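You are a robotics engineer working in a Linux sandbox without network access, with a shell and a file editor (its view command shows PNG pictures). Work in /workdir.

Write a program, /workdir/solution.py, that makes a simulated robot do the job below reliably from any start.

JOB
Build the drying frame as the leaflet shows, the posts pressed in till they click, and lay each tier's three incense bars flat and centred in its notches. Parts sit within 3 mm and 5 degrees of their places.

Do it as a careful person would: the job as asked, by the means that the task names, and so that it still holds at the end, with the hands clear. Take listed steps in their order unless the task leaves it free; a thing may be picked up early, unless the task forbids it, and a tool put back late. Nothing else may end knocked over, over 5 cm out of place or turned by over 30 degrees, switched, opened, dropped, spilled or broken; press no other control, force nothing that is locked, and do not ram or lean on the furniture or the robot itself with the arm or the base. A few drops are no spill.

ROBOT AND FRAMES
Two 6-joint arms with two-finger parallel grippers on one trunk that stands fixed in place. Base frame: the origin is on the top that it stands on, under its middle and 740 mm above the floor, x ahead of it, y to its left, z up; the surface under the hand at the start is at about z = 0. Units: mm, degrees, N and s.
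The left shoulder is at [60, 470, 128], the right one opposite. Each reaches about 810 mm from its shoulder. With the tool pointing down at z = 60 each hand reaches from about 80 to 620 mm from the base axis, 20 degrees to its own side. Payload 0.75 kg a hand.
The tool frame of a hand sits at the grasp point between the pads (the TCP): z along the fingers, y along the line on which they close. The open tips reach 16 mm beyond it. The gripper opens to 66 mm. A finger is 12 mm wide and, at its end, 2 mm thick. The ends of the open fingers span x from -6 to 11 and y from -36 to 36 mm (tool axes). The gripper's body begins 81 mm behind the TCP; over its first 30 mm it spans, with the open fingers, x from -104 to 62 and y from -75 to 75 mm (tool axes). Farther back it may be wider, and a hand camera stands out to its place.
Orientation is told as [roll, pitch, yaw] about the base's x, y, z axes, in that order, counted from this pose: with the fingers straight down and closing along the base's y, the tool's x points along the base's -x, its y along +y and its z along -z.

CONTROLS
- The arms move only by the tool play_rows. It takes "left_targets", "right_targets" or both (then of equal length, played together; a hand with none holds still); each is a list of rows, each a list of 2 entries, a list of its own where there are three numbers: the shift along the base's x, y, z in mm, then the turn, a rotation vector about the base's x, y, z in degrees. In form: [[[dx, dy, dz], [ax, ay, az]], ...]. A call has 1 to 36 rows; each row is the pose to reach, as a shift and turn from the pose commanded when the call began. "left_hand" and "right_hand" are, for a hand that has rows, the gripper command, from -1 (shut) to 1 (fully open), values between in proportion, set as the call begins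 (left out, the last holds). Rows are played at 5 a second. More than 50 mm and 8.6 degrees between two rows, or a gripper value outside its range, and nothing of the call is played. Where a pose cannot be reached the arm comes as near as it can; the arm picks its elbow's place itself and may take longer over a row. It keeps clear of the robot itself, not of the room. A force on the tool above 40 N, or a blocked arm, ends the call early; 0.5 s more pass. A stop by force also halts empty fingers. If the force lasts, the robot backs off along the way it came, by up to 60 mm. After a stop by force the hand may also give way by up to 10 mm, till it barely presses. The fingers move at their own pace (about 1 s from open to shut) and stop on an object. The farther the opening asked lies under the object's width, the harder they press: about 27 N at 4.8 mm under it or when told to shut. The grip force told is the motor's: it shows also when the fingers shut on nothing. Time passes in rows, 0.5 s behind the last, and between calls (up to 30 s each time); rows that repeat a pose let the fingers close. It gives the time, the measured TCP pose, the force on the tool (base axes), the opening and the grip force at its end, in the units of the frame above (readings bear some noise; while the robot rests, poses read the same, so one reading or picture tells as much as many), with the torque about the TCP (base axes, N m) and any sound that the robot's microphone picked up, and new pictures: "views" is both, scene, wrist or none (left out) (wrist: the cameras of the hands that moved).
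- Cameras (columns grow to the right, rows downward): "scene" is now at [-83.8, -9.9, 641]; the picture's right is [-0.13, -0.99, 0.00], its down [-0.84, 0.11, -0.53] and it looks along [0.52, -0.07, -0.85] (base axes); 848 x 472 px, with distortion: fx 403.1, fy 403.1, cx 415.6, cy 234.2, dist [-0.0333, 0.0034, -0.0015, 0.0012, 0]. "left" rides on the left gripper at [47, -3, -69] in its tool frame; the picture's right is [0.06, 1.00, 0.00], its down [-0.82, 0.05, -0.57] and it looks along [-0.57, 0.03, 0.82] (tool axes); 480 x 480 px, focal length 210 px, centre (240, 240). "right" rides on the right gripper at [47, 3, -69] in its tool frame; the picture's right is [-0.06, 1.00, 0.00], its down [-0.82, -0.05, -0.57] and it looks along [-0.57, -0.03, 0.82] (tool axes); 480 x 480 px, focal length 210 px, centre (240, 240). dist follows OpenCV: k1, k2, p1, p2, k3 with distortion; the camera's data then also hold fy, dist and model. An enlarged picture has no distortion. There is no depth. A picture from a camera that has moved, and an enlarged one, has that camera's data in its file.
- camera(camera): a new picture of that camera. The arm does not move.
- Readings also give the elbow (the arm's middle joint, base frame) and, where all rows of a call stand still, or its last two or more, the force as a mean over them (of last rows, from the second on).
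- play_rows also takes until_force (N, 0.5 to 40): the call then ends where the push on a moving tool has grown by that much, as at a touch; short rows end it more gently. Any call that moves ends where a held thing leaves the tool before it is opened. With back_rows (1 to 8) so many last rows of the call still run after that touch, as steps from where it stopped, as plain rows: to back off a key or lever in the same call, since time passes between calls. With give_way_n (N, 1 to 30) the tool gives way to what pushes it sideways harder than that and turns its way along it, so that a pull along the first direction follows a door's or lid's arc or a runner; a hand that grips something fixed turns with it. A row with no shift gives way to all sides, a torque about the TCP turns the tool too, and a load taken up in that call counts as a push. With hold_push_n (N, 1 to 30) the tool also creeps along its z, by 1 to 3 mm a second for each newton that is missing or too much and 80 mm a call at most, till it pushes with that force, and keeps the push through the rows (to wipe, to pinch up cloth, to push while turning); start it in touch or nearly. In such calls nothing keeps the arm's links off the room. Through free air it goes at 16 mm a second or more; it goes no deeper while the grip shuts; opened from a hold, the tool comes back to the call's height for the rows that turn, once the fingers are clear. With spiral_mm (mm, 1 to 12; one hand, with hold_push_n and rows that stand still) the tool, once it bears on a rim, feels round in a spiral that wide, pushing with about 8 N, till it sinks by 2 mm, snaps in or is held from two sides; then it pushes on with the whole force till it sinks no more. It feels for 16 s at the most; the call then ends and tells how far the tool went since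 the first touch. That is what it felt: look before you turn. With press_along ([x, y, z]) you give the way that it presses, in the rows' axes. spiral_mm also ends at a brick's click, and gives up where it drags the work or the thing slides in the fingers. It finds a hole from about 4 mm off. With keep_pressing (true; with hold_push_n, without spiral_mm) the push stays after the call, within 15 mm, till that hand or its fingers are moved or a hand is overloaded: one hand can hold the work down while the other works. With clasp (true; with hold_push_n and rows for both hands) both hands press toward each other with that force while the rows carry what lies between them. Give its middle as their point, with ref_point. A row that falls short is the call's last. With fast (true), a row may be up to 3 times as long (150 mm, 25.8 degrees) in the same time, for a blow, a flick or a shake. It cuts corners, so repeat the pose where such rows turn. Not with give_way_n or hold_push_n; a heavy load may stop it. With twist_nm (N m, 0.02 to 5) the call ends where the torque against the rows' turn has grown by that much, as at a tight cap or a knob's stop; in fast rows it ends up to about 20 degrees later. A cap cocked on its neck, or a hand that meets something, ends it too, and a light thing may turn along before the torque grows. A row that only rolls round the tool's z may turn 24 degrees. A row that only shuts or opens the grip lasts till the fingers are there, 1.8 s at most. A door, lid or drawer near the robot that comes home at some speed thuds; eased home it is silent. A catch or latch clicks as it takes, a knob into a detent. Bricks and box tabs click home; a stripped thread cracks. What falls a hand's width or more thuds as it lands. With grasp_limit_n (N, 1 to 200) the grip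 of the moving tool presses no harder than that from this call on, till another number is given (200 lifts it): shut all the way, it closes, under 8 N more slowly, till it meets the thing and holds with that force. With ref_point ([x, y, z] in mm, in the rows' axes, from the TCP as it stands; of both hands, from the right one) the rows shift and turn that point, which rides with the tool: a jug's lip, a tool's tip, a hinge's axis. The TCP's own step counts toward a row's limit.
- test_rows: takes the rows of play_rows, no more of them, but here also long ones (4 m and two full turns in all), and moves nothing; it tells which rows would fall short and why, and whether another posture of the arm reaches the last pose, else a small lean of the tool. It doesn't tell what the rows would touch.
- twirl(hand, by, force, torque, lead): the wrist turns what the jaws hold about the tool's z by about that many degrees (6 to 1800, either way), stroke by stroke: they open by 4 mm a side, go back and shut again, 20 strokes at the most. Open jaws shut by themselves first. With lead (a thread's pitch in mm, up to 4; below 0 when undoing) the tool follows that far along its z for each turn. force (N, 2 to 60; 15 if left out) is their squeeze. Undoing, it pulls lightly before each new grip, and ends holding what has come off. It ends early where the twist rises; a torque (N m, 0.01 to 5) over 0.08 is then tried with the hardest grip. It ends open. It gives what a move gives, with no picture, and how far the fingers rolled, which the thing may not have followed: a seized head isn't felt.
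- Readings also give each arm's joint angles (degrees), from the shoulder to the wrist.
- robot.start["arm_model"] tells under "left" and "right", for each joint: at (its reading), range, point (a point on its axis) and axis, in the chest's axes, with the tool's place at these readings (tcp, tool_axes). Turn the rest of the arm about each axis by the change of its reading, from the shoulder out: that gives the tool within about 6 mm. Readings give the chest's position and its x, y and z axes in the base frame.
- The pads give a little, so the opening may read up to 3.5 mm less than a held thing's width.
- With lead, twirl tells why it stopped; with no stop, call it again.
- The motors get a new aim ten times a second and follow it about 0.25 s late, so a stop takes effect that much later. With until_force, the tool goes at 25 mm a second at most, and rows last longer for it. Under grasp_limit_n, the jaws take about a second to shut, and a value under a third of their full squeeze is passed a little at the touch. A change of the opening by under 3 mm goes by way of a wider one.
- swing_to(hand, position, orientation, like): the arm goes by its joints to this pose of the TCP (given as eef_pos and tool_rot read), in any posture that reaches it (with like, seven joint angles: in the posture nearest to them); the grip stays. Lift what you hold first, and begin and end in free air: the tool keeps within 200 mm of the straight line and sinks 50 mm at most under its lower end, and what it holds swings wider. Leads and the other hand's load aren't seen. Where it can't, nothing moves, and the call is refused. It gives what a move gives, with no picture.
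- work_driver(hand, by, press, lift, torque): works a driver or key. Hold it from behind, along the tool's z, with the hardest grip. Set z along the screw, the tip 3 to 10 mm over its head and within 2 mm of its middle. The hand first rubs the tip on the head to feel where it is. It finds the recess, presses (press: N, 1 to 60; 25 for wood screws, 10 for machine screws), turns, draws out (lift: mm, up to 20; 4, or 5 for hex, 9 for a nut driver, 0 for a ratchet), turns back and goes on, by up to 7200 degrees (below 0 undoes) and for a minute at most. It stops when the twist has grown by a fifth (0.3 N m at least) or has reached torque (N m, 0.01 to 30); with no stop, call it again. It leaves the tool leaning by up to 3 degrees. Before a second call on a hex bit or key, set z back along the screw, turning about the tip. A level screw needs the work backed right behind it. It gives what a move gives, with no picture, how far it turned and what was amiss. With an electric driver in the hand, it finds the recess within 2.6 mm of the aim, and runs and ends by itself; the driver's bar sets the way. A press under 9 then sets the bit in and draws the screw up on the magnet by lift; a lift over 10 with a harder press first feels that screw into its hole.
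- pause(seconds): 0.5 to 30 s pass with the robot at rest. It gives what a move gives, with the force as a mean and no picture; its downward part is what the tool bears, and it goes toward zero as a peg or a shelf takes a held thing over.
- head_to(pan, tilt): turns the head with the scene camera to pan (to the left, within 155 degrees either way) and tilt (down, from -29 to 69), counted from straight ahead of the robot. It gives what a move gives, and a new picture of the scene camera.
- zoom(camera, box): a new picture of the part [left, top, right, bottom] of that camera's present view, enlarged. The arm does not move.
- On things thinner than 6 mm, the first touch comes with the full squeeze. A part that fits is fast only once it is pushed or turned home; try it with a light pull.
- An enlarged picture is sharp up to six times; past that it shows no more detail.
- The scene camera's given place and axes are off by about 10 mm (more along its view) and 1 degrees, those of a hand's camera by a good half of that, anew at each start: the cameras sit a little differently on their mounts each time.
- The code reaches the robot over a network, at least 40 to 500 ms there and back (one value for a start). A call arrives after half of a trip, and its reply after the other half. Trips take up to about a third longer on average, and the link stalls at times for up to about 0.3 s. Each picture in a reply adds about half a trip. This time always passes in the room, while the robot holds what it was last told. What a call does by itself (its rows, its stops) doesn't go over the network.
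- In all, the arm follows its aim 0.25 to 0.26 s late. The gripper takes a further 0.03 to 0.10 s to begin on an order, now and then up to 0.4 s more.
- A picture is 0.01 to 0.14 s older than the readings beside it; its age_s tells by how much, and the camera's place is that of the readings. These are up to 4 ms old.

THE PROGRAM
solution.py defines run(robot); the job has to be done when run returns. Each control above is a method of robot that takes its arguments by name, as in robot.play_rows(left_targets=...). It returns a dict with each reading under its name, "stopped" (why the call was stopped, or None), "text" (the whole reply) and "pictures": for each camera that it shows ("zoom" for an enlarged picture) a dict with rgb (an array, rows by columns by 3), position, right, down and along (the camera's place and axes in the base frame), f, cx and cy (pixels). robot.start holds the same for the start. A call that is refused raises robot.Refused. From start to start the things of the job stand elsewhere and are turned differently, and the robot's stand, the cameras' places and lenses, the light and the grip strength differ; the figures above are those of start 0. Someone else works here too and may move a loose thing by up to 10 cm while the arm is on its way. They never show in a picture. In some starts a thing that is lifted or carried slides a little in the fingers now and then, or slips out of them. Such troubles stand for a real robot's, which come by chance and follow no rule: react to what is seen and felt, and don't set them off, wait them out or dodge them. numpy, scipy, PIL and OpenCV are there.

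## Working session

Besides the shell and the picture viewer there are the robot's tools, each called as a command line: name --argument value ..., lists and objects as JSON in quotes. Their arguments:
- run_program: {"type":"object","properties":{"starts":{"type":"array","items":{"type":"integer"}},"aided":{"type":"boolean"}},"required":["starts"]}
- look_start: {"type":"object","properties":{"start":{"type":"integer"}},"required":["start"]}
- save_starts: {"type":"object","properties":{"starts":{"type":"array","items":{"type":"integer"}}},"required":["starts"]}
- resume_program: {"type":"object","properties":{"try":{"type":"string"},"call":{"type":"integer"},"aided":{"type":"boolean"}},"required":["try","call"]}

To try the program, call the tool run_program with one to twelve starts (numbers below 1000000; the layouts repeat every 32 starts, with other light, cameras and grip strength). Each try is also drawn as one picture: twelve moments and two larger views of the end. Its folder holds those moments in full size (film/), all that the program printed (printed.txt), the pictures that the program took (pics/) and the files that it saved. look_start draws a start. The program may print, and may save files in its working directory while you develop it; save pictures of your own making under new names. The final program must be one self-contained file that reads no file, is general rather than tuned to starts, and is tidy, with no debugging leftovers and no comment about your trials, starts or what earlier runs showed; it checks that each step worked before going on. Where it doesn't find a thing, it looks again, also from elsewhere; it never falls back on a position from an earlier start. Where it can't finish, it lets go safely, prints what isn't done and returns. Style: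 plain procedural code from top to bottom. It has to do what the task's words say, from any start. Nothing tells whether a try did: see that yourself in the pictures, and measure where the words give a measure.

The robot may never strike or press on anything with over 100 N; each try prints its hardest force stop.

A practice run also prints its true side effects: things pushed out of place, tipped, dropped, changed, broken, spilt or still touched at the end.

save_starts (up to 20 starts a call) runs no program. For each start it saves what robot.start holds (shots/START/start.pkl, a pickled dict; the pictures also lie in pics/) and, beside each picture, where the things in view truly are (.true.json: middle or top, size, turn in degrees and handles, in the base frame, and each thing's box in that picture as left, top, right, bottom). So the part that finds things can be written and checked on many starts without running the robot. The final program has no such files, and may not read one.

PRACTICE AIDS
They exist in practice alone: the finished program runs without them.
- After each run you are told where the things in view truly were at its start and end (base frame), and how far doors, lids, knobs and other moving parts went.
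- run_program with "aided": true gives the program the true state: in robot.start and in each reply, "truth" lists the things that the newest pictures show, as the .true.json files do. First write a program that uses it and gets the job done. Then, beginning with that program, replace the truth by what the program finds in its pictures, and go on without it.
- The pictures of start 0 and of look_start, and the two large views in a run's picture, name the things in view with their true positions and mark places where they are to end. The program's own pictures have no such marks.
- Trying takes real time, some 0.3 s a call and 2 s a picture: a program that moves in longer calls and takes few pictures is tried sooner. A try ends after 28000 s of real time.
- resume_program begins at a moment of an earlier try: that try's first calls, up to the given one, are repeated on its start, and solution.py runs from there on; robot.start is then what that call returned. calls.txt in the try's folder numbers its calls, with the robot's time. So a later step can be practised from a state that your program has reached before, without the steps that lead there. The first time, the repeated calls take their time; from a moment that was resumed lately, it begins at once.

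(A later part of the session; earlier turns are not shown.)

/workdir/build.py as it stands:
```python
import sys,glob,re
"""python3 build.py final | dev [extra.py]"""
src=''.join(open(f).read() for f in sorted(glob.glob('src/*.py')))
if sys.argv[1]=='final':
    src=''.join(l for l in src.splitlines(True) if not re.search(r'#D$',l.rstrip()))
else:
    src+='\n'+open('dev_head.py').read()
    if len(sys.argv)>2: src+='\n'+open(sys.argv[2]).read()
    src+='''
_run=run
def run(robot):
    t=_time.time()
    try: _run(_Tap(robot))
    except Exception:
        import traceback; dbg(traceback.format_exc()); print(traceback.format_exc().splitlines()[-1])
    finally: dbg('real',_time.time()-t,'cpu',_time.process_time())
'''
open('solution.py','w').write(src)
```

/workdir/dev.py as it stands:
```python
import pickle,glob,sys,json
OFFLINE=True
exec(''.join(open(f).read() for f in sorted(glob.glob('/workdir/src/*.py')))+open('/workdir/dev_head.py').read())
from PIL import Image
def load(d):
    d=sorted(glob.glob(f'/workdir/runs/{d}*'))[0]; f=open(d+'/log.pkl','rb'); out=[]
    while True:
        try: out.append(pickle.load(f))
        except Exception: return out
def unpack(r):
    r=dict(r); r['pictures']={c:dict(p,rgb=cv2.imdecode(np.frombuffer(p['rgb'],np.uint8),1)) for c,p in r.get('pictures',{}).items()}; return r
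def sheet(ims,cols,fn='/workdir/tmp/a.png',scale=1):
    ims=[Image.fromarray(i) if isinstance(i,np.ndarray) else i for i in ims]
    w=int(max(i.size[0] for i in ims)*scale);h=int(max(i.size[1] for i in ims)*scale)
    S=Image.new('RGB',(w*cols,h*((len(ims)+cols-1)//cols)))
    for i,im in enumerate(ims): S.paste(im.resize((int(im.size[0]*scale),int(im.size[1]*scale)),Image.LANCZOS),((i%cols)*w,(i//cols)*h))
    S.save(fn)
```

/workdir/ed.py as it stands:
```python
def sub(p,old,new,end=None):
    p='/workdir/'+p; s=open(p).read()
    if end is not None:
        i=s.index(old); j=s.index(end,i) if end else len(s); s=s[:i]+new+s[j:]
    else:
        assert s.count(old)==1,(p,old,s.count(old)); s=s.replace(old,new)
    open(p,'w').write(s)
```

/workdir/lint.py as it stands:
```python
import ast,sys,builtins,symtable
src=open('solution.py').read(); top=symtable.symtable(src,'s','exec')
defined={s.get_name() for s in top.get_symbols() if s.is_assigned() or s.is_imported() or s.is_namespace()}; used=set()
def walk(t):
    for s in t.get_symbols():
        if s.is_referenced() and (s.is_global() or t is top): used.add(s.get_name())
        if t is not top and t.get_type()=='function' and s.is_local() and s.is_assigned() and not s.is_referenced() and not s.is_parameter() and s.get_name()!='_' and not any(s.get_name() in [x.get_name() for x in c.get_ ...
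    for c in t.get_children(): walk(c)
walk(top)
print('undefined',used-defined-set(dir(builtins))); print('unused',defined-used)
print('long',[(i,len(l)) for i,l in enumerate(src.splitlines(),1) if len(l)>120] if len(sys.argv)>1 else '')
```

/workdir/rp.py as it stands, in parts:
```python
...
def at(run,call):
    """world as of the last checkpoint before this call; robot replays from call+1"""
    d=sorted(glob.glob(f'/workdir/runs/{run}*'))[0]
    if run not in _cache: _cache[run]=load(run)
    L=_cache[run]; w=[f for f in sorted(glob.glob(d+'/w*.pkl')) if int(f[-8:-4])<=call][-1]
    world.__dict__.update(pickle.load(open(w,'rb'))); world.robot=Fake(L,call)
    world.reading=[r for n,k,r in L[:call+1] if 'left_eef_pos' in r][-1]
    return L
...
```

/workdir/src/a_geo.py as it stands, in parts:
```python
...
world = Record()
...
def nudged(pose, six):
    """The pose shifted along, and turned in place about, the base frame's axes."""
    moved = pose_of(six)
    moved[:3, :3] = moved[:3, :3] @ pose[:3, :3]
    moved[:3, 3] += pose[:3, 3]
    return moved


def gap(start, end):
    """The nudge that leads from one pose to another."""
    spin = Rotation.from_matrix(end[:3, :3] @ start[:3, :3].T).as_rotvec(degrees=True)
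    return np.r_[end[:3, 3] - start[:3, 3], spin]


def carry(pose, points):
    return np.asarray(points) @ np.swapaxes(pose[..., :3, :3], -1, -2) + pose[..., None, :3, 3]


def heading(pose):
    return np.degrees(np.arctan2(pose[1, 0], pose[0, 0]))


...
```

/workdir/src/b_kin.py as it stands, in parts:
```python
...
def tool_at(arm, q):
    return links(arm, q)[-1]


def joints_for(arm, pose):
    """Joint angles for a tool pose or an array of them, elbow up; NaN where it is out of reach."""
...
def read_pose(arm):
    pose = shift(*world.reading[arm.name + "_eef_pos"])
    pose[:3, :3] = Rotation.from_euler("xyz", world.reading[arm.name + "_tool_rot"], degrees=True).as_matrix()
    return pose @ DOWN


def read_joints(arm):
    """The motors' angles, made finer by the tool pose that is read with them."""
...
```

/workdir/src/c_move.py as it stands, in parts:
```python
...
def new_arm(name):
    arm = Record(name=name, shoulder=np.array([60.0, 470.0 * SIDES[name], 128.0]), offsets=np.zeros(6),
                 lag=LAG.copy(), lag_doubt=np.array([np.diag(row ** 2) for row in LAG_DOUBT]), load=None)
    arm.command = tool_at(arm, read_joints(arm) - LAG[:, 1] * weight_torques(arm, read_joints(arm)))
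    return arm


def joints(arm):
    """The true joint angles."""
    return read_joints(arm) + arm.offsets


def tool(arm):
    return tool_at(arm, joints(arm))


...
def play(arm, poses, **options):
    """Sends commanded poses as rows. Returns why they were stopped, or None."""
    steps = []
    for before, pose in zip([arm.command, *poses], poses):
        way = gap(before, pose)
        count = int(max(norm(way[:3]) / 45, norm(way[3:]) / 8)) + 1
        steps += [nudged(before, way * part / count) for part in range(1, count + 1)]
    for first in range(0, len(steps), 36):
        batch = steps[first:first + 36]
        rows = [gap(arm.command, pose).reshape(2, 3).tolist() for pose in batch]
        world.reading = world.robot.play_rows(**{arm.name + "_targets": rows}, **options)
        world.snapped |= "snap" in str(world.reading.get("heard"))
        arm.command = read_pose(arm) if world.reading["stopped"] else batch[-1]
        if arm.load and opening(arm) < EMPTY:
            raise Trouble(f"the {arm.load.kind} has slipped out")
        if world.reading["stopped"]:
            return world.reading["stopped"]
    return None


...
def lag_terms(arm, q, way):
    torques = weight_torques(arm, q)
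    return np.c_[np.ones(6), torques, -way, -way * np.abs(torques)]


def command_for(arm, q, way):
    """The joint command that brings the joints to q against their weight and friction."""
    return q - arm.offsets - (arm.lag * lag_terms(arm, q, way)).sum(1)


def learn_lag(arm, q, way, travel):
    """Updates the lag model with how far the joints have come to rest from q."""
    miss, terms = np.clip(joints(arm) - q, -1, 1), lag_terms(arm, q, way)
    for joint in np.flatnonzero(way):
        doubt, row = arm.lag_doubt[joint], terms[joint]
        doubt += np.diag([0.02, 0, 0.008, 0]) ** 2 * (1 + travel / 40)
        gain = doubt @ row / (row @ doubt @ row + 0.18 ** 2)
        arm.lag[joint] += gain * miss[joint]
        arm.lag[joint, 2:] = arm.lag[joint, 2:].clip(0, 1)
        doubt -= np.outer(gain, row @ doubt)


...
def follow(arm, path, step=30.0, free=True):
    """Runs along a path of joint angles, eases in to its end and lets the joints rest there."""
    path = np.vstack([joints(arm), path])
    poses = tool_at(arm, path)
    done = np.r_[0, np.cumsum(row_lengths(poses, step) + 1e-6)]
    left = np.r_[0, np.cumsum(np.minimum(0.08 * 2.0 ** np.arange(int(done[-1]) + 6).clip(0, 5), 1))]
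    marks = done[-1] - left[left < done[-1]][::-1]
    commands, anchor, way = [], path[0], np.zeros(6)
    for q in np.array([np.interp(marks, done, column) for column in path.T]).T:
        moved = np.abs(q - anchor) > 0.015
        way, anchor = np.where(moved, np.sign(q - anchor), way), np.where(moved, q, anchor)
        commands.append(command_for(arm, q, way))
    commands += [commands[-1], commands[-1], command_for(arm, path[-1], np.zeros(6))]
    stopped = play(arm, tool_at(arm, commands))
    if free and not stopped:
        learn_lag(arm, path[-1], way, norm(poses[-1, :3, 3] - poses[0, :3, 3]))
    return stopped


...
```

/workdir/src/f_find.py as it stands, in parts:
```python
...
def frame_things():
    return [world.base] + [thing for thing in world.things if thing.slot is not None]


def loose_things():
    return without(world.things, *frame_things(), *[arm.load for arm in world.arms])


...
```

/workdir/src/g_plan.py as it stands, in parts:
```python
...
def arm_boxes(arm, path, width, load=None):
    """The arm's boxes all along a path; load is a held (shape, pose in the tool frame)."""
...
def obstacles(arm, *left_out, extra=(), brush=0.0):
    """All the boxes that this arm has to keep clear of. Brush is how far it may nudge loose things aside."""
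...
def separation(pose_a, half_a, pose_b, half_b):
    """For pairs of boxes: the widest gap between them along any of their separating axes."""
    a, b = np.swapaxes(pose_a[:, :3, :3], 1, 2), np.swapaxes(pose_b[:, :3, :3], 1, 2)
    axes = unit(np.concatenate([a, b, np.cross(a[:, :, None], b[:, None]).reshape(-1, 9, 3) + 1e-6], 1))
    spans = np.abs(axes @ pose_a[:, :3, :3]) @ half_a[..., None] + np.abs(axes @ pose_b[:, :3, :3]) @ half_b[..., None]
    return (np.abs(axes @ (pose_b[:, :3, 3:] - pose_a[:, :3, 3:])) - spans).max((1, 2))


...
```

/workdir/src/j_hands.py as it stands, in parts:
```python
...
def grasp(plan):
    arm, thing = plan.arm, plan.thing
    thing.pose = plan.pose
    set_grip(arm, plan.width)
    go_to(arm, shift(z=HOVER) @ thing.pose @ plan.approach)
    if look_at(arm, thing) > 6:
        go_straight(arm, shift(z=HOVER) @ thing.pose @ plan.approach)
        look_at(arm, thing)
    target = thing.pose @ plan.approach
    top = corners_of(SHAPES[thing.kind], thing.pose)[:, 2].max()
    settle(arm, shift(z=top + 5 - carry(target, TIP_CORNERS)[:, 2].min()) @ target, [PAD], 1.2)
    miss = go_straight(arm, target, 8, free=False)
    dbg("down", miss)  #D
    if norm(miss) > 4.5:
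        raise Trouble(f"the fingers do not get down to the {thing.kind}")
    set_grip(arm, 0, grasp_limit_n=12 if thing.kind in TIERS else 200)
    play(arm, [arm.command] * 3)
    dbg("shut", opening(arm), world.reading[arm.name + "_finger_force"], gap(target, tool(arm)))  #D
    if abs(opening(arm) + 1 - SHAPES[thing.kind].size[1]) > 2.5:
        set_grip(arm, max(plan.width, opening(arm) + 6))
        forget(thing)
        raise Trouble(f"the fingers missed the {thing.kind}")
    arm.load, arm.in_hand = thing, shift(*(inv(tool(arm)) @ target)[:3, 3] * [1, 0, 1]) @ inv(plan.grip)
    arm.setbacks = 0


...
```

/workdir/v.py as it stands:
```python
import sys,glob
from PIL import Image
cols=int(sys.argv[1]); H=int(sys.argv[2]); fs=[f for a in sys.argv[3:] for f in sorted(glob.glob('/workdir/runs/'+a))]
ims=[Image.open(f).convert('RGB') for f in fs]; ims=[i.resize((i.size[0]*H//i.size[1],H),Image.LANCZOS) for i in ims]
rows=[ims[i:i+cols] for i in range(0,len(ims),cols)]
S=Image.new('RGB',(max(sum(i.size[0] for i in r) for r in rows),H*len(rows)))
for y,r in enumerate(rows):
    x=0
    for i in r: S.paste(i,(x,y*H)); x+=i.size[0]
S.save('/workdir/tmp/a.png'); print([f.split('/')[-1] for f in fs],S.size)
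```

```bash
cd /workdir; sed -n '/^\[8[0-9] /,$p' runs/017_start4/dbg.txt | head -50; cat > t37.py <<'E'
exec(open('rp.py').read())
L=at('017_start4',86)
arm=world.arms[0]
for i in range(86,100):
    n,k,r=L[i]
    if 'left_eef_pos' not in r: print(i,n); continue
    rows=k.get('left_targets')
    print(i,n,len(rows) if rows else None, np.array(rows[-1]).ravel() if rows else '', {a:b for a,b in k.items() if 'targets' not in a}, r['time_s'], r['left_eef_pos'], r['left_tool_rot'], r['left_width'], r['left_force'])
    if r['stopped']: print(r['text'])
E
python3 t37.py
```

```text
[81 222.2] frame [-0.04  0.16  0.    0.    0.    0.02] [0.97]
[81 222.2] placed post [ 0.15 -0.09  0.13 -0.   -0.05  0.  ] [0.95] [77.] 0.95 0.92
[81 222.2] plan post left 0.80 [407.47 310.87  62.89] [48.64  0.   -9.03] [-0.87  0.    0.5 ] 36.00 True [-63. -60.  52.]
[84 239.1] look post [-0.68 -0.4  -0.02  0.04 -0.06 -0.  ] [1.] [28.] 1.00 0.88
[84 239.1] settle [ 1.5   0.21 17.87 -0.14 -0.    0.17]
[85 241.6] settle [ 0.15 -0.94  0.12 -0.31 -0.29 -0.1 ]
[86 244.3] down [ 0.17  0.66 -0.83]
[88 246.8] shut 10.80 25.30 [-0.26  1.22 -0.71  0.04 -0.05  0.19]
[90 249.4] STOPPED stopped in row 10 (left hand): the held thing left the tool; the commanded pose is now the measured one
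[90 252.1] MISHAP the post has slipped out
[94 263.8] MISHAP the left arm fell short
[95 265.9] MISHAP the left arm fell short
[96 268.0] MISHAP the left arm fell short
[97 270.1] MISHAP the left arm fell short
[98 272.2] MISHAP the left arm fell short
[99 274.4] MISHAP the left arm fell short
[100 276.4] MISHAP the left arm fell short
[101 278.3] MISHAP the left arm fell short
[102 280.4] MISHAP the left arm fell short
[103 282.4] MISHAP the left arm fell short
[104 284.3] MISHAP the left arm fell short
[105 286.2] MISHAP the left arm fell short
[106 288.1] MISHAP the left arm fell short
[107 289.9] real 346.54 cpu 50.25
86 play_rows 10 [  0.34   0.1  -26.24   0.1    0.01  -0.  ] {} 244.3 [394.9, 318.4, 107.0] [-3.0, 29.7, -173.0] 35.7 [-0.9, -0.8, 0.0]
87 play_rows 1 [0. 0. 0. 0. 0. 0.] {'left_hand': -1.0, 'grasp_limit_n': 200} 245.5 [394.4, 319.0, 107.1] [-3.3, 29.6, -173.0] 10.8 [-0.9, 0.6, -1.1]
88 play_rows 3 [0. 0. 0. 0. 0. 0.] {} 246.8 [394.5, 318.9, 107.2] [-3.3, 29.6, -173.0] 10.8 [-0.9, 0.4, 0.5]
89 play_rows 10 [-0.67  1.29 27.17  0.    0.01  0.21] {} 249.4 [395.4, 317.7, 135.5] [-3.0, 29.8, -172.9] 10.7 [1.0, -1.6, -0.3]
90 play_rows 21 [ -41.77 -404.64   13.55   -0.63    0.34  -51.99] {} 252.1 [428.1, 105.8, 164.7] [-3.7, 28.1, 161.1] 0.1 [3.2, -2.0, 0.5]
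time_s: 252.1
left_eef_pos: [428.1, 105.8, 164.7]
left_tool_rot: [-3.7, 28.1, 161.1]
left_force: [3.2, -2.0, 0.5]
left_wrist_torque: [0.02, 0.06, -0.03]
left_width: 0.1
left_finger_force: 19.8
left_joint angles: [51.5, 17.5, 0.0, 83.1, -21.2, 58.8, -138.7]
left_elbow: [153.3, 353.1, 396.3]
right_eef_pos: [292.0, -392.3, 275.6]
right_tool_rot: [2.1, -1.1, 2.6]
right_force: [0.5, -0.3, -0.5]
right_wrist_torque: [-0.02, 0.04, -0.02]
right_width: 65.9
right_finger_force: 0.1
right_joint angles: [17.0, -22.1, 0.0, 103.2, 1.8, 97.3, 14.6]
right_elbow: [3.3, -487.3, 429.6]
left joints allow a turn about the tool's z of: [30.0, -310.0]
chest position: [0.1, -0.0, 128.0]
chest axes: [[1.0, 0.0, 0.0], [0.0, 1.0, 0.0], [0.0, 0.0, 1.0]]
head pan, tilt: [-0.1, 64.1]
stopped in row 10 (left hand): the held thing left the tool; the commanded pose is now the measured one
91 play_rows 1 [0. 0. 0. 0. 0. 0.] {'left_hand': -1.0} 252.9 [428.2, 106.6, 164.6] [-3.8, 28.1, 161.1] 0.1 [2.2, -2.2, 1.0]
92 play_rows 5 [0. 0. 0. 0. 0. 0.] {} 254.6 [428.1, 106.8, 164.7] [-3.8, 28.1, 161.1] 0.1 [2.3, -2.3, 0.2]
93 play_rows 36 [-145.36  300.81  112.1    39.32   -0.77 -158.75] {} 262.5 [284.7, 407.1, 290.5] [1.6, 3.5, -0.8] 0.1 [1.7, -0.5, 1.0]
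94 play_rows 3 [ 2.34 -1.69  0.75 -0.01 -0.24 -0.56] {} 263.8 [284.7, 407.1, 290.5] [1.8, 3.4, -0.6] 0.1 [-1.5, 0.2, -0.4]
95 play_rows 7 [-0.5  -0.37 -0.07 -0.18 -0.25 -0.18] {} 265.9 [283.6, 405.4, 290.7] [1.5, 2.9, -1.1] 0.1 [0.1, -0.9, 0.0]
96 play_rows 7 [-0.3   0.08 -0.15 -0.11 -0.18 -0.06] {} 268.0 [284.3, 406.8, 290.6] [1.4, 2.8, -0.8] 0.1 [0.1, 0.4, -0.9]
97 play_rows 7 [-0.34 -0.19 -0.17 -0.08 -0.15 -0.1 ] {} 270.1 [282.4, 406.2, 289.3] [1.4, 2.9, -1.1] 0.1 [-2.0, 0.6, -1.3]
98 play_rows 7 [-0.2  -0.   -0.26 -0.06 -0.11 -0.04] {} 272.2 [283.0, 405.8, 290.2] [1.2, 2.4, -1.2] 0.1 [-0.7, -1.3, -1.4]
99 play_rows 7 [-0.12 -0.   -0.36 -0.04 -0.08 -0.03] {} 274.4 [283.8, 405.7, 289.8] [1.1, 2.2, -1.2] 0.1 [1.2, -0.1, 0.8]
```

```bash
cd /workdir; cat > t37.py <<'E'
exec(open('rp.py').read())
L=at('017_start4',80)
arm=world.arms[0]
print('lag',arm.lag)
cmd=arm.command.copy()
for i in range(81,100):
    n,k,r=L[i]
    if 'left_eef_pos' not in r or n!='play_rows': continue
    world.reading=r
    rows=k.get('left_targets')
    if rows is None: continue
    before=cmd
    cmd=nudged(cmd,np.array(rows[-1]).ravel())
    est=tool_at(arm,command_for(arm,joints(arm),np.zeros(6)))
    if r['stopped']:
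        for j in (7,8,9,10): print(' row',j+1,gap(read_pose(arm),nudged(before,np.array(rows[j]).ravel())))
        cmd=read_pose(arm)
    print(i,'cmd-read',gap(read_pose(arm),cmd),'est-cmd',gap(cmd,est))
E
python3 t37.py
```

```text
lag [[ 0.    0.    0.29  0.  ]
 [ 0.11  0.17  0.21  0.08]
 [ 0.06  0.14  0.16  0.08]
 [-0.09  0.46  0.1   0.  ]
 [-0.02  0.49  0.21  0.  ]
 [ 0.19  0.    0.28  0.  ]]
82 cmd-read [-0.01  0.2   5.54 -0.27 -0.95 -0.18] est-cmd [ 0.4   0.03 -0.53  0.08 -0.15  0.35]
83 cmd-read [ 1.19 -1.71  9.18 -0.91 -1.07 -0.05] est-cmd [ 1.1   0.49 -0.84  0.17 -0.16  0.11]
84 cmd-read [ 1.49 -1.01  9.18 -0.64 -1.14 -0.1 ] est-cmd [ 0.78 -0.22 -0.83 -0.1  -0.07  0.17]
85 cmd-read [ 2.06 -0.62  8.39 -0.5  -0.88  0.17] est-cmd [ 0.43 -0.84 -0.21 -0.25 -0.32 -0.1 ]
86 cmd-read [ 2.51 -2.32  9.15 -0.56 -1.   -0.03] est-cmd [ 0.39  0.57 -1.13 -0.17 -0.24  0.06]
87 cmd-read [ 3.01 -2.92  9.05 -0.81 -1.13 -0.18] est-cmd [-0.11  1.22 -1.08  0.04 -0.11  0.19]
88 cmd-read [ 2.91 -2.82  8.95 -0.81 -1.13 -0.18] est-cmd [-0.02  1.13 -0.99  0.03 -0.12  0.18]
89 cmd-read [ 1.34 -0.33  7.82 -0.57 -0.89  0.08] est-cmd [ 1.13 -1.07  0.35 -0.19 -0.36 -0.04]
 row 8 [ 0.08 -6.66 16.97 -1.72 -1.2  -0.42]
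 row 9 [ -4.66 -36.22  15.99  -1.79  -1.07  -4.09]
 row 10 [-11.56 -65.29  14.13  -1.86  -0.95  -7.8 ]
 row 11 [-20.59 -93.7   11.42  -1.95  -0.85 -11.55]
90 cmd-read [0. 0. 0. 0. 0. 0.] est-cmd [ 1.31 -1.01 14.92 -1.42 -1.3   0.12]
91 cmd-read [-0.1  -0.8   0.1  -0.08  0.03 -0.05] est-cmd [ 1.39 -0.21 14.76 -1.36 -1.31  0.15]
92 cmd-read [ 0.   -1.    0.   -0.08  0.03 -0.05] est-cmd [ 1.29 -0.01 14.87 -1.35 -1.3   0.16]
93 cmd-read [ -1.96  -0.49 -13.7   -1.05  -2.61  -0.02] est-cmd [ 1.91  0.85 18.62  0.84  1.53  0.2 ]
94 cmd-read [  0.38  -2.18 -12.96  -1.26  -2.75  -0.77] est-cmd [-0.4   2.58 17.89  1.03  1.7   0.96]
95 cmd-read [  0.98  -0.85 -13.23  -1.15  -2.5   -0.46] est-cmd [-0.97  1.2  18.23  0.95  1.45  0.68]
96 cmd-read [ -0.01  -2.17 -13.28  -1.15  -2.59  -0.83] est-cmd [-0.03  2.58 18.19  0.9   1.49  1.02]
97 cmd-read [  1.55  -1.76 -12.15  -1.23  -2.83  -0.63] est-cmd [-1.5   2.07 17.07  1.04  1.77  0.81]
98 cmd-read [  0.75  -1.36 -13.32  -1.09  -2.44  -0.58] est-cmd [-0.7   1.75 18.23  0.89  1.37  0.76]
99 cmd-read [ -0.18  -1.27 -13.27  -1.02  -2.32  -0.61] est-cmd [ 0.23  1.66 18.19  0.79  1.25  0.78]
```

```bash
cd /workdir; cat > /tmp/e.py <<'E'
import sys; sys.path.insert(0,'/workdir')
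from ed import sub
sub('src/c_move.py','''        arm.command = read_pose(arm) if world.reading["stopped"] else batch[-1]
''','''        arm.adrift |= bool(world.reading["stopped"])
        arm.command = resting_command(arm) if world.reading["stopped"] else batch[-1]
''')
sub('src/c_move.py','''load=None)
    arm.command''','''load=None,
                 adrift=False)
    arm.command''')
sub('src/c_move.py','''def learn_lag(''','''def resting_command(arm):
    """The command under which the joints rest where they are. After a stop it is known in no other way."""
    return tool_at(arm, command_for(arm, joints(arm), np.zeros(6)))


def learn_lag(''')
sub('src/c_move.py','''    if free and not stopped:
        learn_lag(''','''    if free and not stopped and arm.adrift:
        arm.command, arm.adrift = resting_command(arm), np.abs(path[-1] - path[0]).min() < 1
    elif free and not stopped:
        learn_lag(''')
E
python3 /tmp/e.py; grep -n -B6 -A6 "MISHAP" runs/017_start5/dbg.txt | cut -c1-220
```

```text
462-[451 1071.6] placed rail [-0.04 -0.53  1.05  0.12  0.15 -0.11] [0.94] [160.] 0.94 0.75
463-[451 1071.6] plan rail left 13.60 [431.58  80.29  14.  ] [-13.5   0.   16. ] [ 0.  0. -1.] 36.00 False [185.   0.  14.]
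464-[455 1084.1] look rail [-2.18  0.08  0.82 -0.03 -0.1  -0.26] [0.91] [147.] 0.84 1.00
465-[455 1084.1] settle [ 2.72 -1.56 25.95 -0.29 -0.02  0.26]
466-[456 1086.8] settle [ 0.01  0.33  0.67  0.11  0.12 -0.18]
467-[457 1089.2] down [ 1.41 -2.47  3.78]
468:[457 1089.2] MISHAP the fingers do not get down to the rail
469-[460 1096.7] find frame 1 [ 0.26 -0.17  0.    0.    0.   -0.02] [0.91]
470-[460 1096.7] [('holder', [384.0, 285.0], 3), ('rail', [429.0, 80.0], -6), ('yellow', [241.0, -241.0], 102), ('yellow', [76.0, -134.0], 91), ('yellow', [184.0, -235.0], 92)]
471-[461 1096.7] frame [-0.27  0.19  0.    0.    0.    0.02] [0.89]
472-[461 1096.7] placed rail [-0.02 -0.29  0.9   0.15  0.2  -0.07] [0.95] [160.] 0.95 0.75
473-[461 1096.7] plan rail left 13.99 [429.4   80.38  14.82] [-13.5   0.   16. ] [ 0.  0. -1.] 36.00 False [185.   0.  14.]
474-[465 1111.2] look rail [-0.65  0.24 -0.12  0.01 -0.09 -0.04] [0.95] [147.] 0.95 0.96
475-[465 1111.2] settle [ 2.06  0.31 25.34 -0.01  0.07  0.06]
476-[466 1114.2] settle [ 0.48  0.02  0.39 -0.05  0.05 -0.06]
477-[467 1116.6] down [ 2.04 -2.72  3.61]
478:[467 1116.6] MISHAP the fingers do not get down to the rail
479-[470 1124.0] find frame 1 [ 0.3  -0.28  0.    0.    0.   -0.06] [0.91]
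480-[470 1124.0] [('holder', [384.0, 285.0], 3), ('rail', [429.0, 81.0], -6), ('yellow', [241.0, -241.0], 102), ('yellow', [76.0, -134.0], 91), ('yellow', [184.0, -235.0], 92)]
481-[471 1124.0] frame [-0.26  0.26  0.    0.    0.    0.04] [0.9]
482-[471 1124.0] placed rail [-0.03 -0.09  0.68  0.12  0.14 -0.06] [0.96] [160.] 0.96 0.71
483-[471 1124.0] plan rail left 13.82 [428.75  80.61  14.7 ] [20.5  0.  16. ] [ 0.  0. -1.] 36.00 False [185.   0.  14.]
484-[476 1141.7] look rail [ 0.27 -0.08  0.14  0.   -0.03  0.07] [0.96] [128.] 0.96 0.88
```

```bash
cd /workdir; cat > t38.py <<'E'
exec(open('rp.py').read())
L=at('017_start5',457)
arm=world.arms[0]
rail=[t for t in loose_things() if t.kind=='rail'][0]
print('base',world.base.pose[:3,3],heading(world.base.pose))
T=tool(arm); print(T, joints(arm), world.reading['left_force'])
around=obstacles(arm,rail)
poses,halves=arm_boxes(arm,joints(arm),36)
for i in range(len(halves)):
    s=separation(np.repeat(poses[0,i][None],len(around[1]),0),np.repeat(halves[i][None],len(around[1]),0),*around)
    j=s.argmin(); print(i,halves[i],s[j],around[0][j][:3,3],around[1][j])
for t in frame_things():
    if t.kind=='post': print(carry(inv(T),carry(t.pose,[[54,0,0]])))
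E
python3 t38.py; python3 v.py 2 480 '017_start5/v0455*' '017_start5/v0476*'
```

```text
base [419.33 -56.9   12.  ] 2.9644222673555722
[[ -0.99   0.11   0.01 417.3 ]
 [  0.11   0.99  -0.01  79.45]
 [ -0.01  -0.01  -1.    34.6 ]
 [  0.     0.     0.     1.  ]] [-47.53  40.21  66.11  -0.04  73.03 -41.31] [1.2, -0.2, 3.3]
0 [50.  36.  92.5] 50.368238183201186 [ 60.  470.   81.5] [58.  58.  81.5]
1 [ 30.   30.  142.5] 91.76474185240913 [353.31  -0.23  64.  ] [54.  6.  6.]
2 [44.  24.  29.5] 30.077325246763735 [416.22   3.02  94.  ] [74. 11. 14.]
3 [28. 76. 15.] 7.940308066144237 [416.22   3.02  94.  ] [74. 11. 14.]
4 [17.5 13.  21.5] 46.02423972285452 [419.33 -56.9   72.5 ] [82.5  7.5  5.5]
5 [38.  38.  58.5] 34.4768111264162 [479.14   6.28  64.  ] [54.  6.  6.]
6 [7.   1.85 3.  ] 14.06139893582369 [419.33 -56.9   12.  ] [ 86. 100.  12.]
7 [8.5 3.  2.5] 11.526994430235831 [419.33 -56.9   12.  ] [ 86. 100.  12.]
8 [10.   4.1  2.5] 9.08213080418632 [419.33 -56.9   12.  ] [ 86. 100.  12.]
9 [13.5   6.25  5.  ] 11.143327771052377 [419.33 -56.9   12.  ] [ 86. 100.  12.]
10 [21.  9. 10.] 14.81266368069619 [453.28 -55.14  44.5 ] [82.5  7.5  5.5]
11 [30.  13.  25.5] 5.520072204463347 [453.28 -55.14  72.5 ] [82.5  7.5  5.5]
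12 [7.   1.85 3.  ] 19.849130334200986 [250.     0.   -25.75] [650.   900.    24.25]
13 [8.5 3.  2.5] 25.8222834122033 [250.     0.   -25.75] [650.   900.    24.25]
14 [10.   4.1  2.5] 30.796299733325917 [250.     0.   -25.75] [650.   900.    24.25]
15 [13.5   6.25  5.  ] 35.74545411194832 [250.     0.   -25.75] [650.   900.    24.25]
16 [21.  9. 10.] 45.65233823003637 [250.     0.   -25.75] [650.   900.    24.25]
17 [30.  13.  25.5] 49.20759525141207 [419.33 -56.9   12.  ] [ 86. 100.  12.]
[[  35.17 -205.27  -82.05]]
[[ 54.31 -86.81 -83.15]]
[[-70.07 -66.7  -82.3 ]]
[[ -89.21 -185.16  -81.2 ]]
['v0455_look0.jpg', 'v0476_look0.jpg'] (960, 480)
```

View /workdir/tmp/a.png

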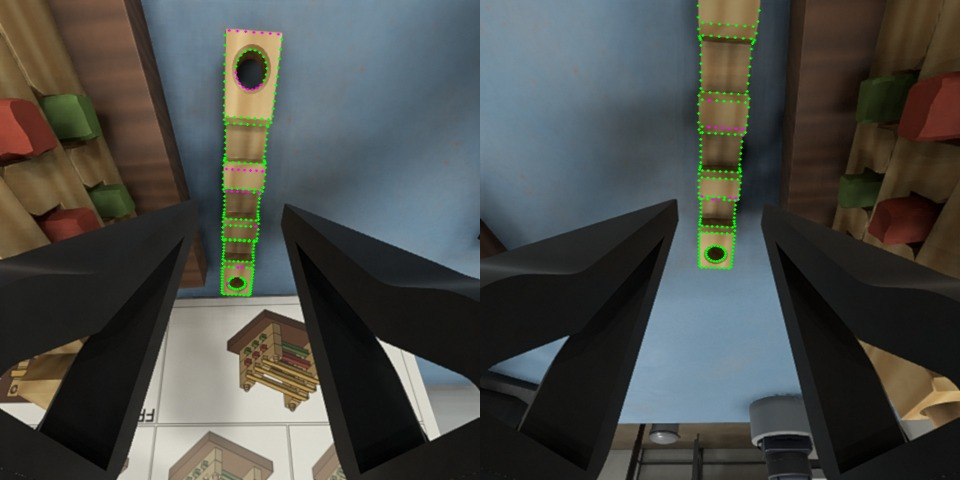

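```bash
cd /workdir; cat > t38.py <<'E'
exec(open('rp.py').read())
for call in (457,467,478):
    L=at('017_start5',call)
    arm=world.arms[0]
    T=tool(arm); q=joints(arm)
    print(call,L[call][0],L[call][2]['left_force'],L[call][2]['left_wrist_torque'],'before',L[call-1][2]['left_force'],L[call-1][2]['left_wrist_torque'])
    world.reading=L[call-1][2]; T0=tool(arm)
    print('  moved',gap(T0,T), 'rows',np.array(L[call][1]['left_targets'][-1]).ravel(), 'tcp',T[:3,3])
    for t in frame_things():
        if t.kind=='post': print('   ',carry(inv(T),carry(t.pose,[[54,0,0]])))
E
python3 t38.py; grep -n "^\[47[6-9]" runs/017_start5/dbg.txt | cut -c1-200; ls runs/017_start5/film; grep -n "" runs/017_start5/calls.txt | sed -n '455,459p' | cut -c1-200
```

```text
457 play_rows [1.2, -0.2, 3.3] [-0.34, -0.06, -0.07] before [-2.3, 1.7, -0.2] [0.0, -0.02, -0.04]
  moved [  1.33  -2.7  -16.04  -0.58  -0.44   0.08] rows [  0.35  -0.43 -19.27  -0.02  -0.02   0.04] tcp [417.3   79.45  34.6 ]
    [[  35.17 -205.27  -82.05]]
    [[ 54.31 -86.81 -83.15]]
    [[-70.07 -66.7  -82.3 ]]
    [[ -89.21 -185.16  -81.2 ]]
467 play_rows [0.4, -0.7, 3.8] [-0.44, -0.04, -0.11] before [1.4, -1.6, 0.7] [-0.01, 0.01, 0.0]
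  moved [  1.48  -2.6  -16.09  -0.61  -0.45   0.04] rows [  0.25  -0.36 -19.36   0.01  -0.01   0.01] tcp [417.23  79.48  34.29]
    [[  34.82 -205.58  -81.9 ]]
    [[ 53.8 -87.1 -83.4]]
    [[-70.61 -67.16 -82.18]]
    [[ -89.59 -185.64  -80.68]]
478 play_rows [1.4, -1.1, 1.0] [-0.05, -0.02, -0.02] before [-0.7, 0.9, 0.0] [-0.02, -0.01, 0.01]
  moved [  1.87  -2.13 -16.47  -0.55  -0.47   0.  ] rows [  0.43  -0.46 -19.44  -0.    -0.     0.  ] tcp [409.86  81.    34.19]
    [[-27.66 206.15 -82.32]]
    [[-46.33  87.62 -83.62]]
    [[ 78.13  68.   -82.24]]
    [[ 96.8  186.53 -80.94]]
484:[476 1141.7] look rail [ 0.27 -0.08  0.14  0.   -0.03  0.07] [0.96] [128.] 0.96 0.88
485:[476 1141.7] settle [ 0.41 -0.59 23.47 -0.19 -0.16  0.03]
486:[477 1144.3] settle [-0.58  0.42  0.51 -0.02  0.04  0.03]
487:[478 1146.7] down [ 1.38 -1.83  3.46]
00_0s.png
01_40s.png
02_103s.png
03_167s.png
04_238s.png
05_333s.png
06_522s.png
07_722s.png
08_897s.png
09_1049s.png
10_1302s.png
11_1450s.png
455:455 1084.1 s play_rows
456:456 1086.8 s play_rows
457:457 1089.2 s play_rows
458:458 1092.0 s play_rows
459:459 1096.7 s play_rows
```

```bash
cd /workdir; cat > t38.py <<'E'
exec(open('rp.py').read())
L=at('017_start5',451)
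arm=world.arms[0]
print(arm.lag)
cmd=arm.command.copy()
for i in range(451,482):
    n,k,r=L[i]
    if n!='play_rows': continue
    world.reading=r
    rows=k.get('left_targets')
    if rows is None: continue
    cmd=nudged(cmd,np.array(rows[-1]).ravel())
    q=read_joints(arm); c=joints_for(arm,cmd)
    print(i,len(rows),q,'read-cmd',q-c,'minus model',q-c-(arm.lag*lag_terms(arm,q,np.zeros(6))).sum(1),r['left_force'],r['left_wrist_torque'])
E
python3 t38.py
```

```text
[[-0.02  0.    0.36  0.  ]
 [ 0.12  0.16  0.09  0.08]
 [ 0.    0.15  0.08  0.06]
 [ 0.01  0.45  0.1   0.  ]
 [-0.11  0.31  0.03  0.  ]
 [-0.02  0.    0.29  0.  ]]
452 1 [-16.1  -21.99 103.37   0.15  99.95 -17.34] read-cmd [ 0.01  0.54  0.47  0.17 -0.09  0.09] minus model [ 0.03  0.03 -0.07  0.18 -0.01  0.11] [0.2, 0.3, 0.7] [-0.03, 0.04, 0.02]
453 20 [-46.39  36.86  58.1    0.05  86.61 -41.99] read-cmd [0.12 1.22 0.68 0.06 0.16 0.01] minus model [ 0.14 -0.21  0.13  0.08  0.24  0.02] [-1.3, 1.6, -0.5] [-0.03, 0.08, -0.04]
454 9 [-46.54  38.1   61.9   -0.16  81.32 -42.01] read-cmd [-0.    1.42  0.33 -0.13  0.09 -0.  ] minus model [ 0.02 -0.01 -0.2  -0.11  0.17  0.02] [1.3, -0.9, 1.0] [-0.01, -0.03, 0.0]
455 1 [-46.54  38.1   61.91  -0.17  81.09 -42.  ] read-cmd [ 0.    1.41  0.34 -0.14 -0.13 -0.  ] minus model [ 0.02 -0.02 -0.2  -0.11 -0.05  0.02] [2.6, -1.1, 0.6] [0.0, 0.04, -0.01]
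456 8 [-46.68  38.9   65.4   -0.    77.19 -41.74] read-cmd [ 0.04  1.43  0.31 -0.05  0.33  0.21] minus model [ 0.06 -0.01 -0.22 -0.02  0.42  0.23] [-2.3, 1.7, -0.2] [0.0, -0.02, -0.04]
457 9 [-46.75  39.95  66.66  -0.08  74.15 -41.86] read-cmd [-0.01  1.31 -0.11 -0.13  0.18  0.14] minus model [ 0.   -0.13 -0.64 -0.1   0.26  0.15] [1.2, -0.2, 3.3] [-0.34, -0.06, -0.07]
458 11 [-46.79  36.61  59.13  -0.07  85.03 -41.84] read-cmd [-0.03  1.39  0.45 -0.03  0.1   0.07] minus model [-0.01 -0.04 -0.09 -0.    0.19  0.08] [1.2, -1.1, 0.0] [0.02, 0.03, 0.01]
459 20 [-16.3  -22.18 103.69   0.11  99.73 -17.44] read-cmd [-0.14  0.34  0.68  0.13 -0.16  0.09] minus model [-0.12 -0.17  0.13  0.14 -0.08  0.1 ] [0.6, -0.3, 0.9] [-0.03, 0.03, -0.03]
462 1 [-16.29 -22.16 103.7    0.1   99.76 -17.44] read-cmd [-0.13  0.36  0.69  0.12 -0.12  0.09] minus model [-0.11 -0.15  0.14  0.13 -0.05  0.11] [-0.4, -0.2, 0.0] [0.0, -0.04, -0.02]
463 20 [-46.75  36.81  58.26  -0.08  86.18 -42.12] read-cmd [-0.06  1.6   0.08 -0.1   0.15 -0.12] minus model [-0.05  0.17 -0.47 -0.07  0.23 -0.11] [0.7, -2.1, 0.5] [0.02, 0.07, -0.04]
464 9 [-46.58  37.73  62.55   0.04  81.31 -41.84] read-cmd [ 0.1   1.58  0.09 -0.    0.47  0.12] minus model [ 0.12  0.15 -0.44  0.02  0.56  0.14] [0.2, -0.1, -0.1] [0.0, 0.05, -0.03]
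465 1 [-46.57  37.71  62.72   0.03  80.89 -41.83] read-cmd [ 0.11  1.56  0.26 -0.01  0.05  0.12] minus model [ 0.13  0.13 -0.28  0.02  0.13  0.14] [0.3, -0.2, 1.0] [-0.03, -0.01, -0.01]
466 8 [-46.71  38.72  65.78   0.02  76.77 -41.85] read-cmd [ 0.07  1.5   0.17 -0.09  0.25  0.18] minus model [ 0.08  0.07 -0.36 -0.07  0.33  0.19] [1.4, -1.6, 0.7] [-0.01, 0.01, 0.0]
467 9 [-46.75  39.76  67.07  -0.07  73.68 -41.91] read-cmd [ 0.04  1.36 -0.23 -0.2   0.03  0.15] minus model [ 0.06 -0.08 -0.75 -0.17  0.11  0.17] [0.4, -0.7, 3.8] [-0.44, -0.04, -0.11]
468 11 [-46.75  36.18  59.97  -0.08  84.08 -41.92] read-cmd [ 0.    1.33  0.52 -0.04 -0.21  0.05] minus model [ 0.02 -0.09 -0.03 -0.02 -0.13  0.07] [2.2, -2.3, 0.4] [0.05, 0.01, 0.05]
469 20 [-16.36 -21.94 103.56   0.13  99.95 -17.52] read-cmd [-0.21  0.61  0.41  0.16  0.07  0.02] minus model [-0.19  0.1  -0.13  0.17  0.15  0.04] [0.8, 0.8, 0.2] [-0.04, 0.0, -0.03]
472 1 [-16.36 -21.99 103.61   0.14  99.95 -17.52] read-cmd [-0.21  0.56  0.46  0.16  0.07  0.03] minus model [-0.19  0.05 -0.08  0.17  0.15  0.04] [0.3, 0.0, 0.4] [-0.03, 0.01, 0.0]
473 36 [-47.29  34.88  62.99  -0.02  83.2  137.36] read-cmd [ 0.37  0.37  1.26  0.03 -0.25 -0.34] minus model [ 0.39 -1.01  0.74 -0.01 -0.11 -0.32] [-2.9, 3.6, -0.5] [0.04, 0.01, 0.05]
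474 1 [-47.29  34.9   62.98  -0.01  83.59 137.56] read-cmd [-0.04  1.07  0.93 -0.03 -0.04  0.11] minus model [-0.03 -0.31  0.42 -0.07  0.1   0.13] [0.0, 0.4, 0.3] [0.01, -0.01, 0.06]
475 8 [-47.29  36.32  65.37   0.08  79.51 137.4 ] read-cmd [-0.05  1.48  0.48  0.03 -0.2  -0.03] minus model [-0.03  0.09 -0.03 -0.01 -0.07 -0.02] [1.8, -1.5, -0.4] [0.02, 0.02, 0.0]
476 1 [-47.29  36.28  65.59   0.11  79.14 137.4 ] read-cmd [-0.05  1.43  0.7   0.06 -0.57 -0.04] minus model [-0.03  0.04  0.19  0.02 -0.44 -0.02] [1.9, -2.6, -0.1] [0.03, 0.06, 0.05]
477 8 [-47.29  37.38  68.14   0.08  75.75 137.4 ] read-cmd [-0.05  1.19  0.69 -0.   -0.06  0.02] minus model [-0.03 -0.2   0.19 -0.04  0.08  0.04] [-0.7, 0.9, 0.0] [-0.02, -0.01, 0.01]
478 9 [-47.28  38.49  69.42   0.07  72.64 137.4 ] read-cmd [-0.04  1.04  0.38 -0.02 -0.32  0.03] minus model [-0.02 -0.36 -0.12 -0.06 -0.18  0.05] [1.4, -1.1, 1.0] [-0.05, -0.02, -0.02]
479 1 [-47.29  38.48  69.45   0.06  72.48 137.4 ] read-cmd [-0.05  1.03  0.4  -0.02 -0.48  0.03] minus model [-0.03 -0.37 -0.09 -0.06 -0.34  0.04] [0.0, -1.2, 2.0] [-0.03, 0.08, 0.03]
480 3 [-47.28  38.46  69.49   0.06  72.43 137.4 ] read-cmd [-0.04  1.01  0.45 -0.02 -0.52  0.03] minus model [-0.02 -0.39 -0.05 -0.06 -0.39  0.05] [1.0, -1.5, 1.4] [-0.04, 0.02, 0.07]
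481 10 [-47.27  36.84  67.28   0.16  76.52 137.4 ] read-cmd [-0.03  1.39  0.83  0.13 -0.16  0.03] minus model [-0.01  0.01  0.33  0.1  -0.02  0.05] [-1.0, 0.5, -1.8] [-0.02, 0.01, 0.01]
```

```bash
cd /workdir; python3 - <<'E'
from ed import sub
sub('src/j_hands.py','if norm(miss) > 4.5:','if norm(miss) > 6.5:')
E
python3 build.py dev; python3 lint.py x; timeout 300 python3 mock.py 6 | tail -3
```

```text
unused local follow marks
unused local finger_shape points
unused local finger_shape faces
unused local make_view hue
unused local make_view strength
unused local likely_places across
unused local likely_places inside
unused local likely_places mean_over
unused local likely_places evidence
unused local test_holder parts
unused local arm_boxes frames
unused local way_between lasts
unused local grips_for tips_down
unused local table_costs around
unused local free_spots size
unused local plan_move grips
unused local plan_move spot
undefined {'RESUME'}
unused {'wrapped', 'least_squares', 'bar_shape'}
long [(396, 121), (442, 121), (806, 123), (994, 128), (1342, 124), (1424, 134), (1532, 122), (1690, 158), (1759, 163), (1776, 126), (1780, 139)]
[0 871.0] plan yellow right 1.99 [ 237.  -222.     5.5] [ 7.5  0.  12.5] [ 0.  0. -1.] 39.00 True [ 0.   0.  88.5]
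The frame is built and filled.
6 calls 309 cpu 63.031851053237915
```

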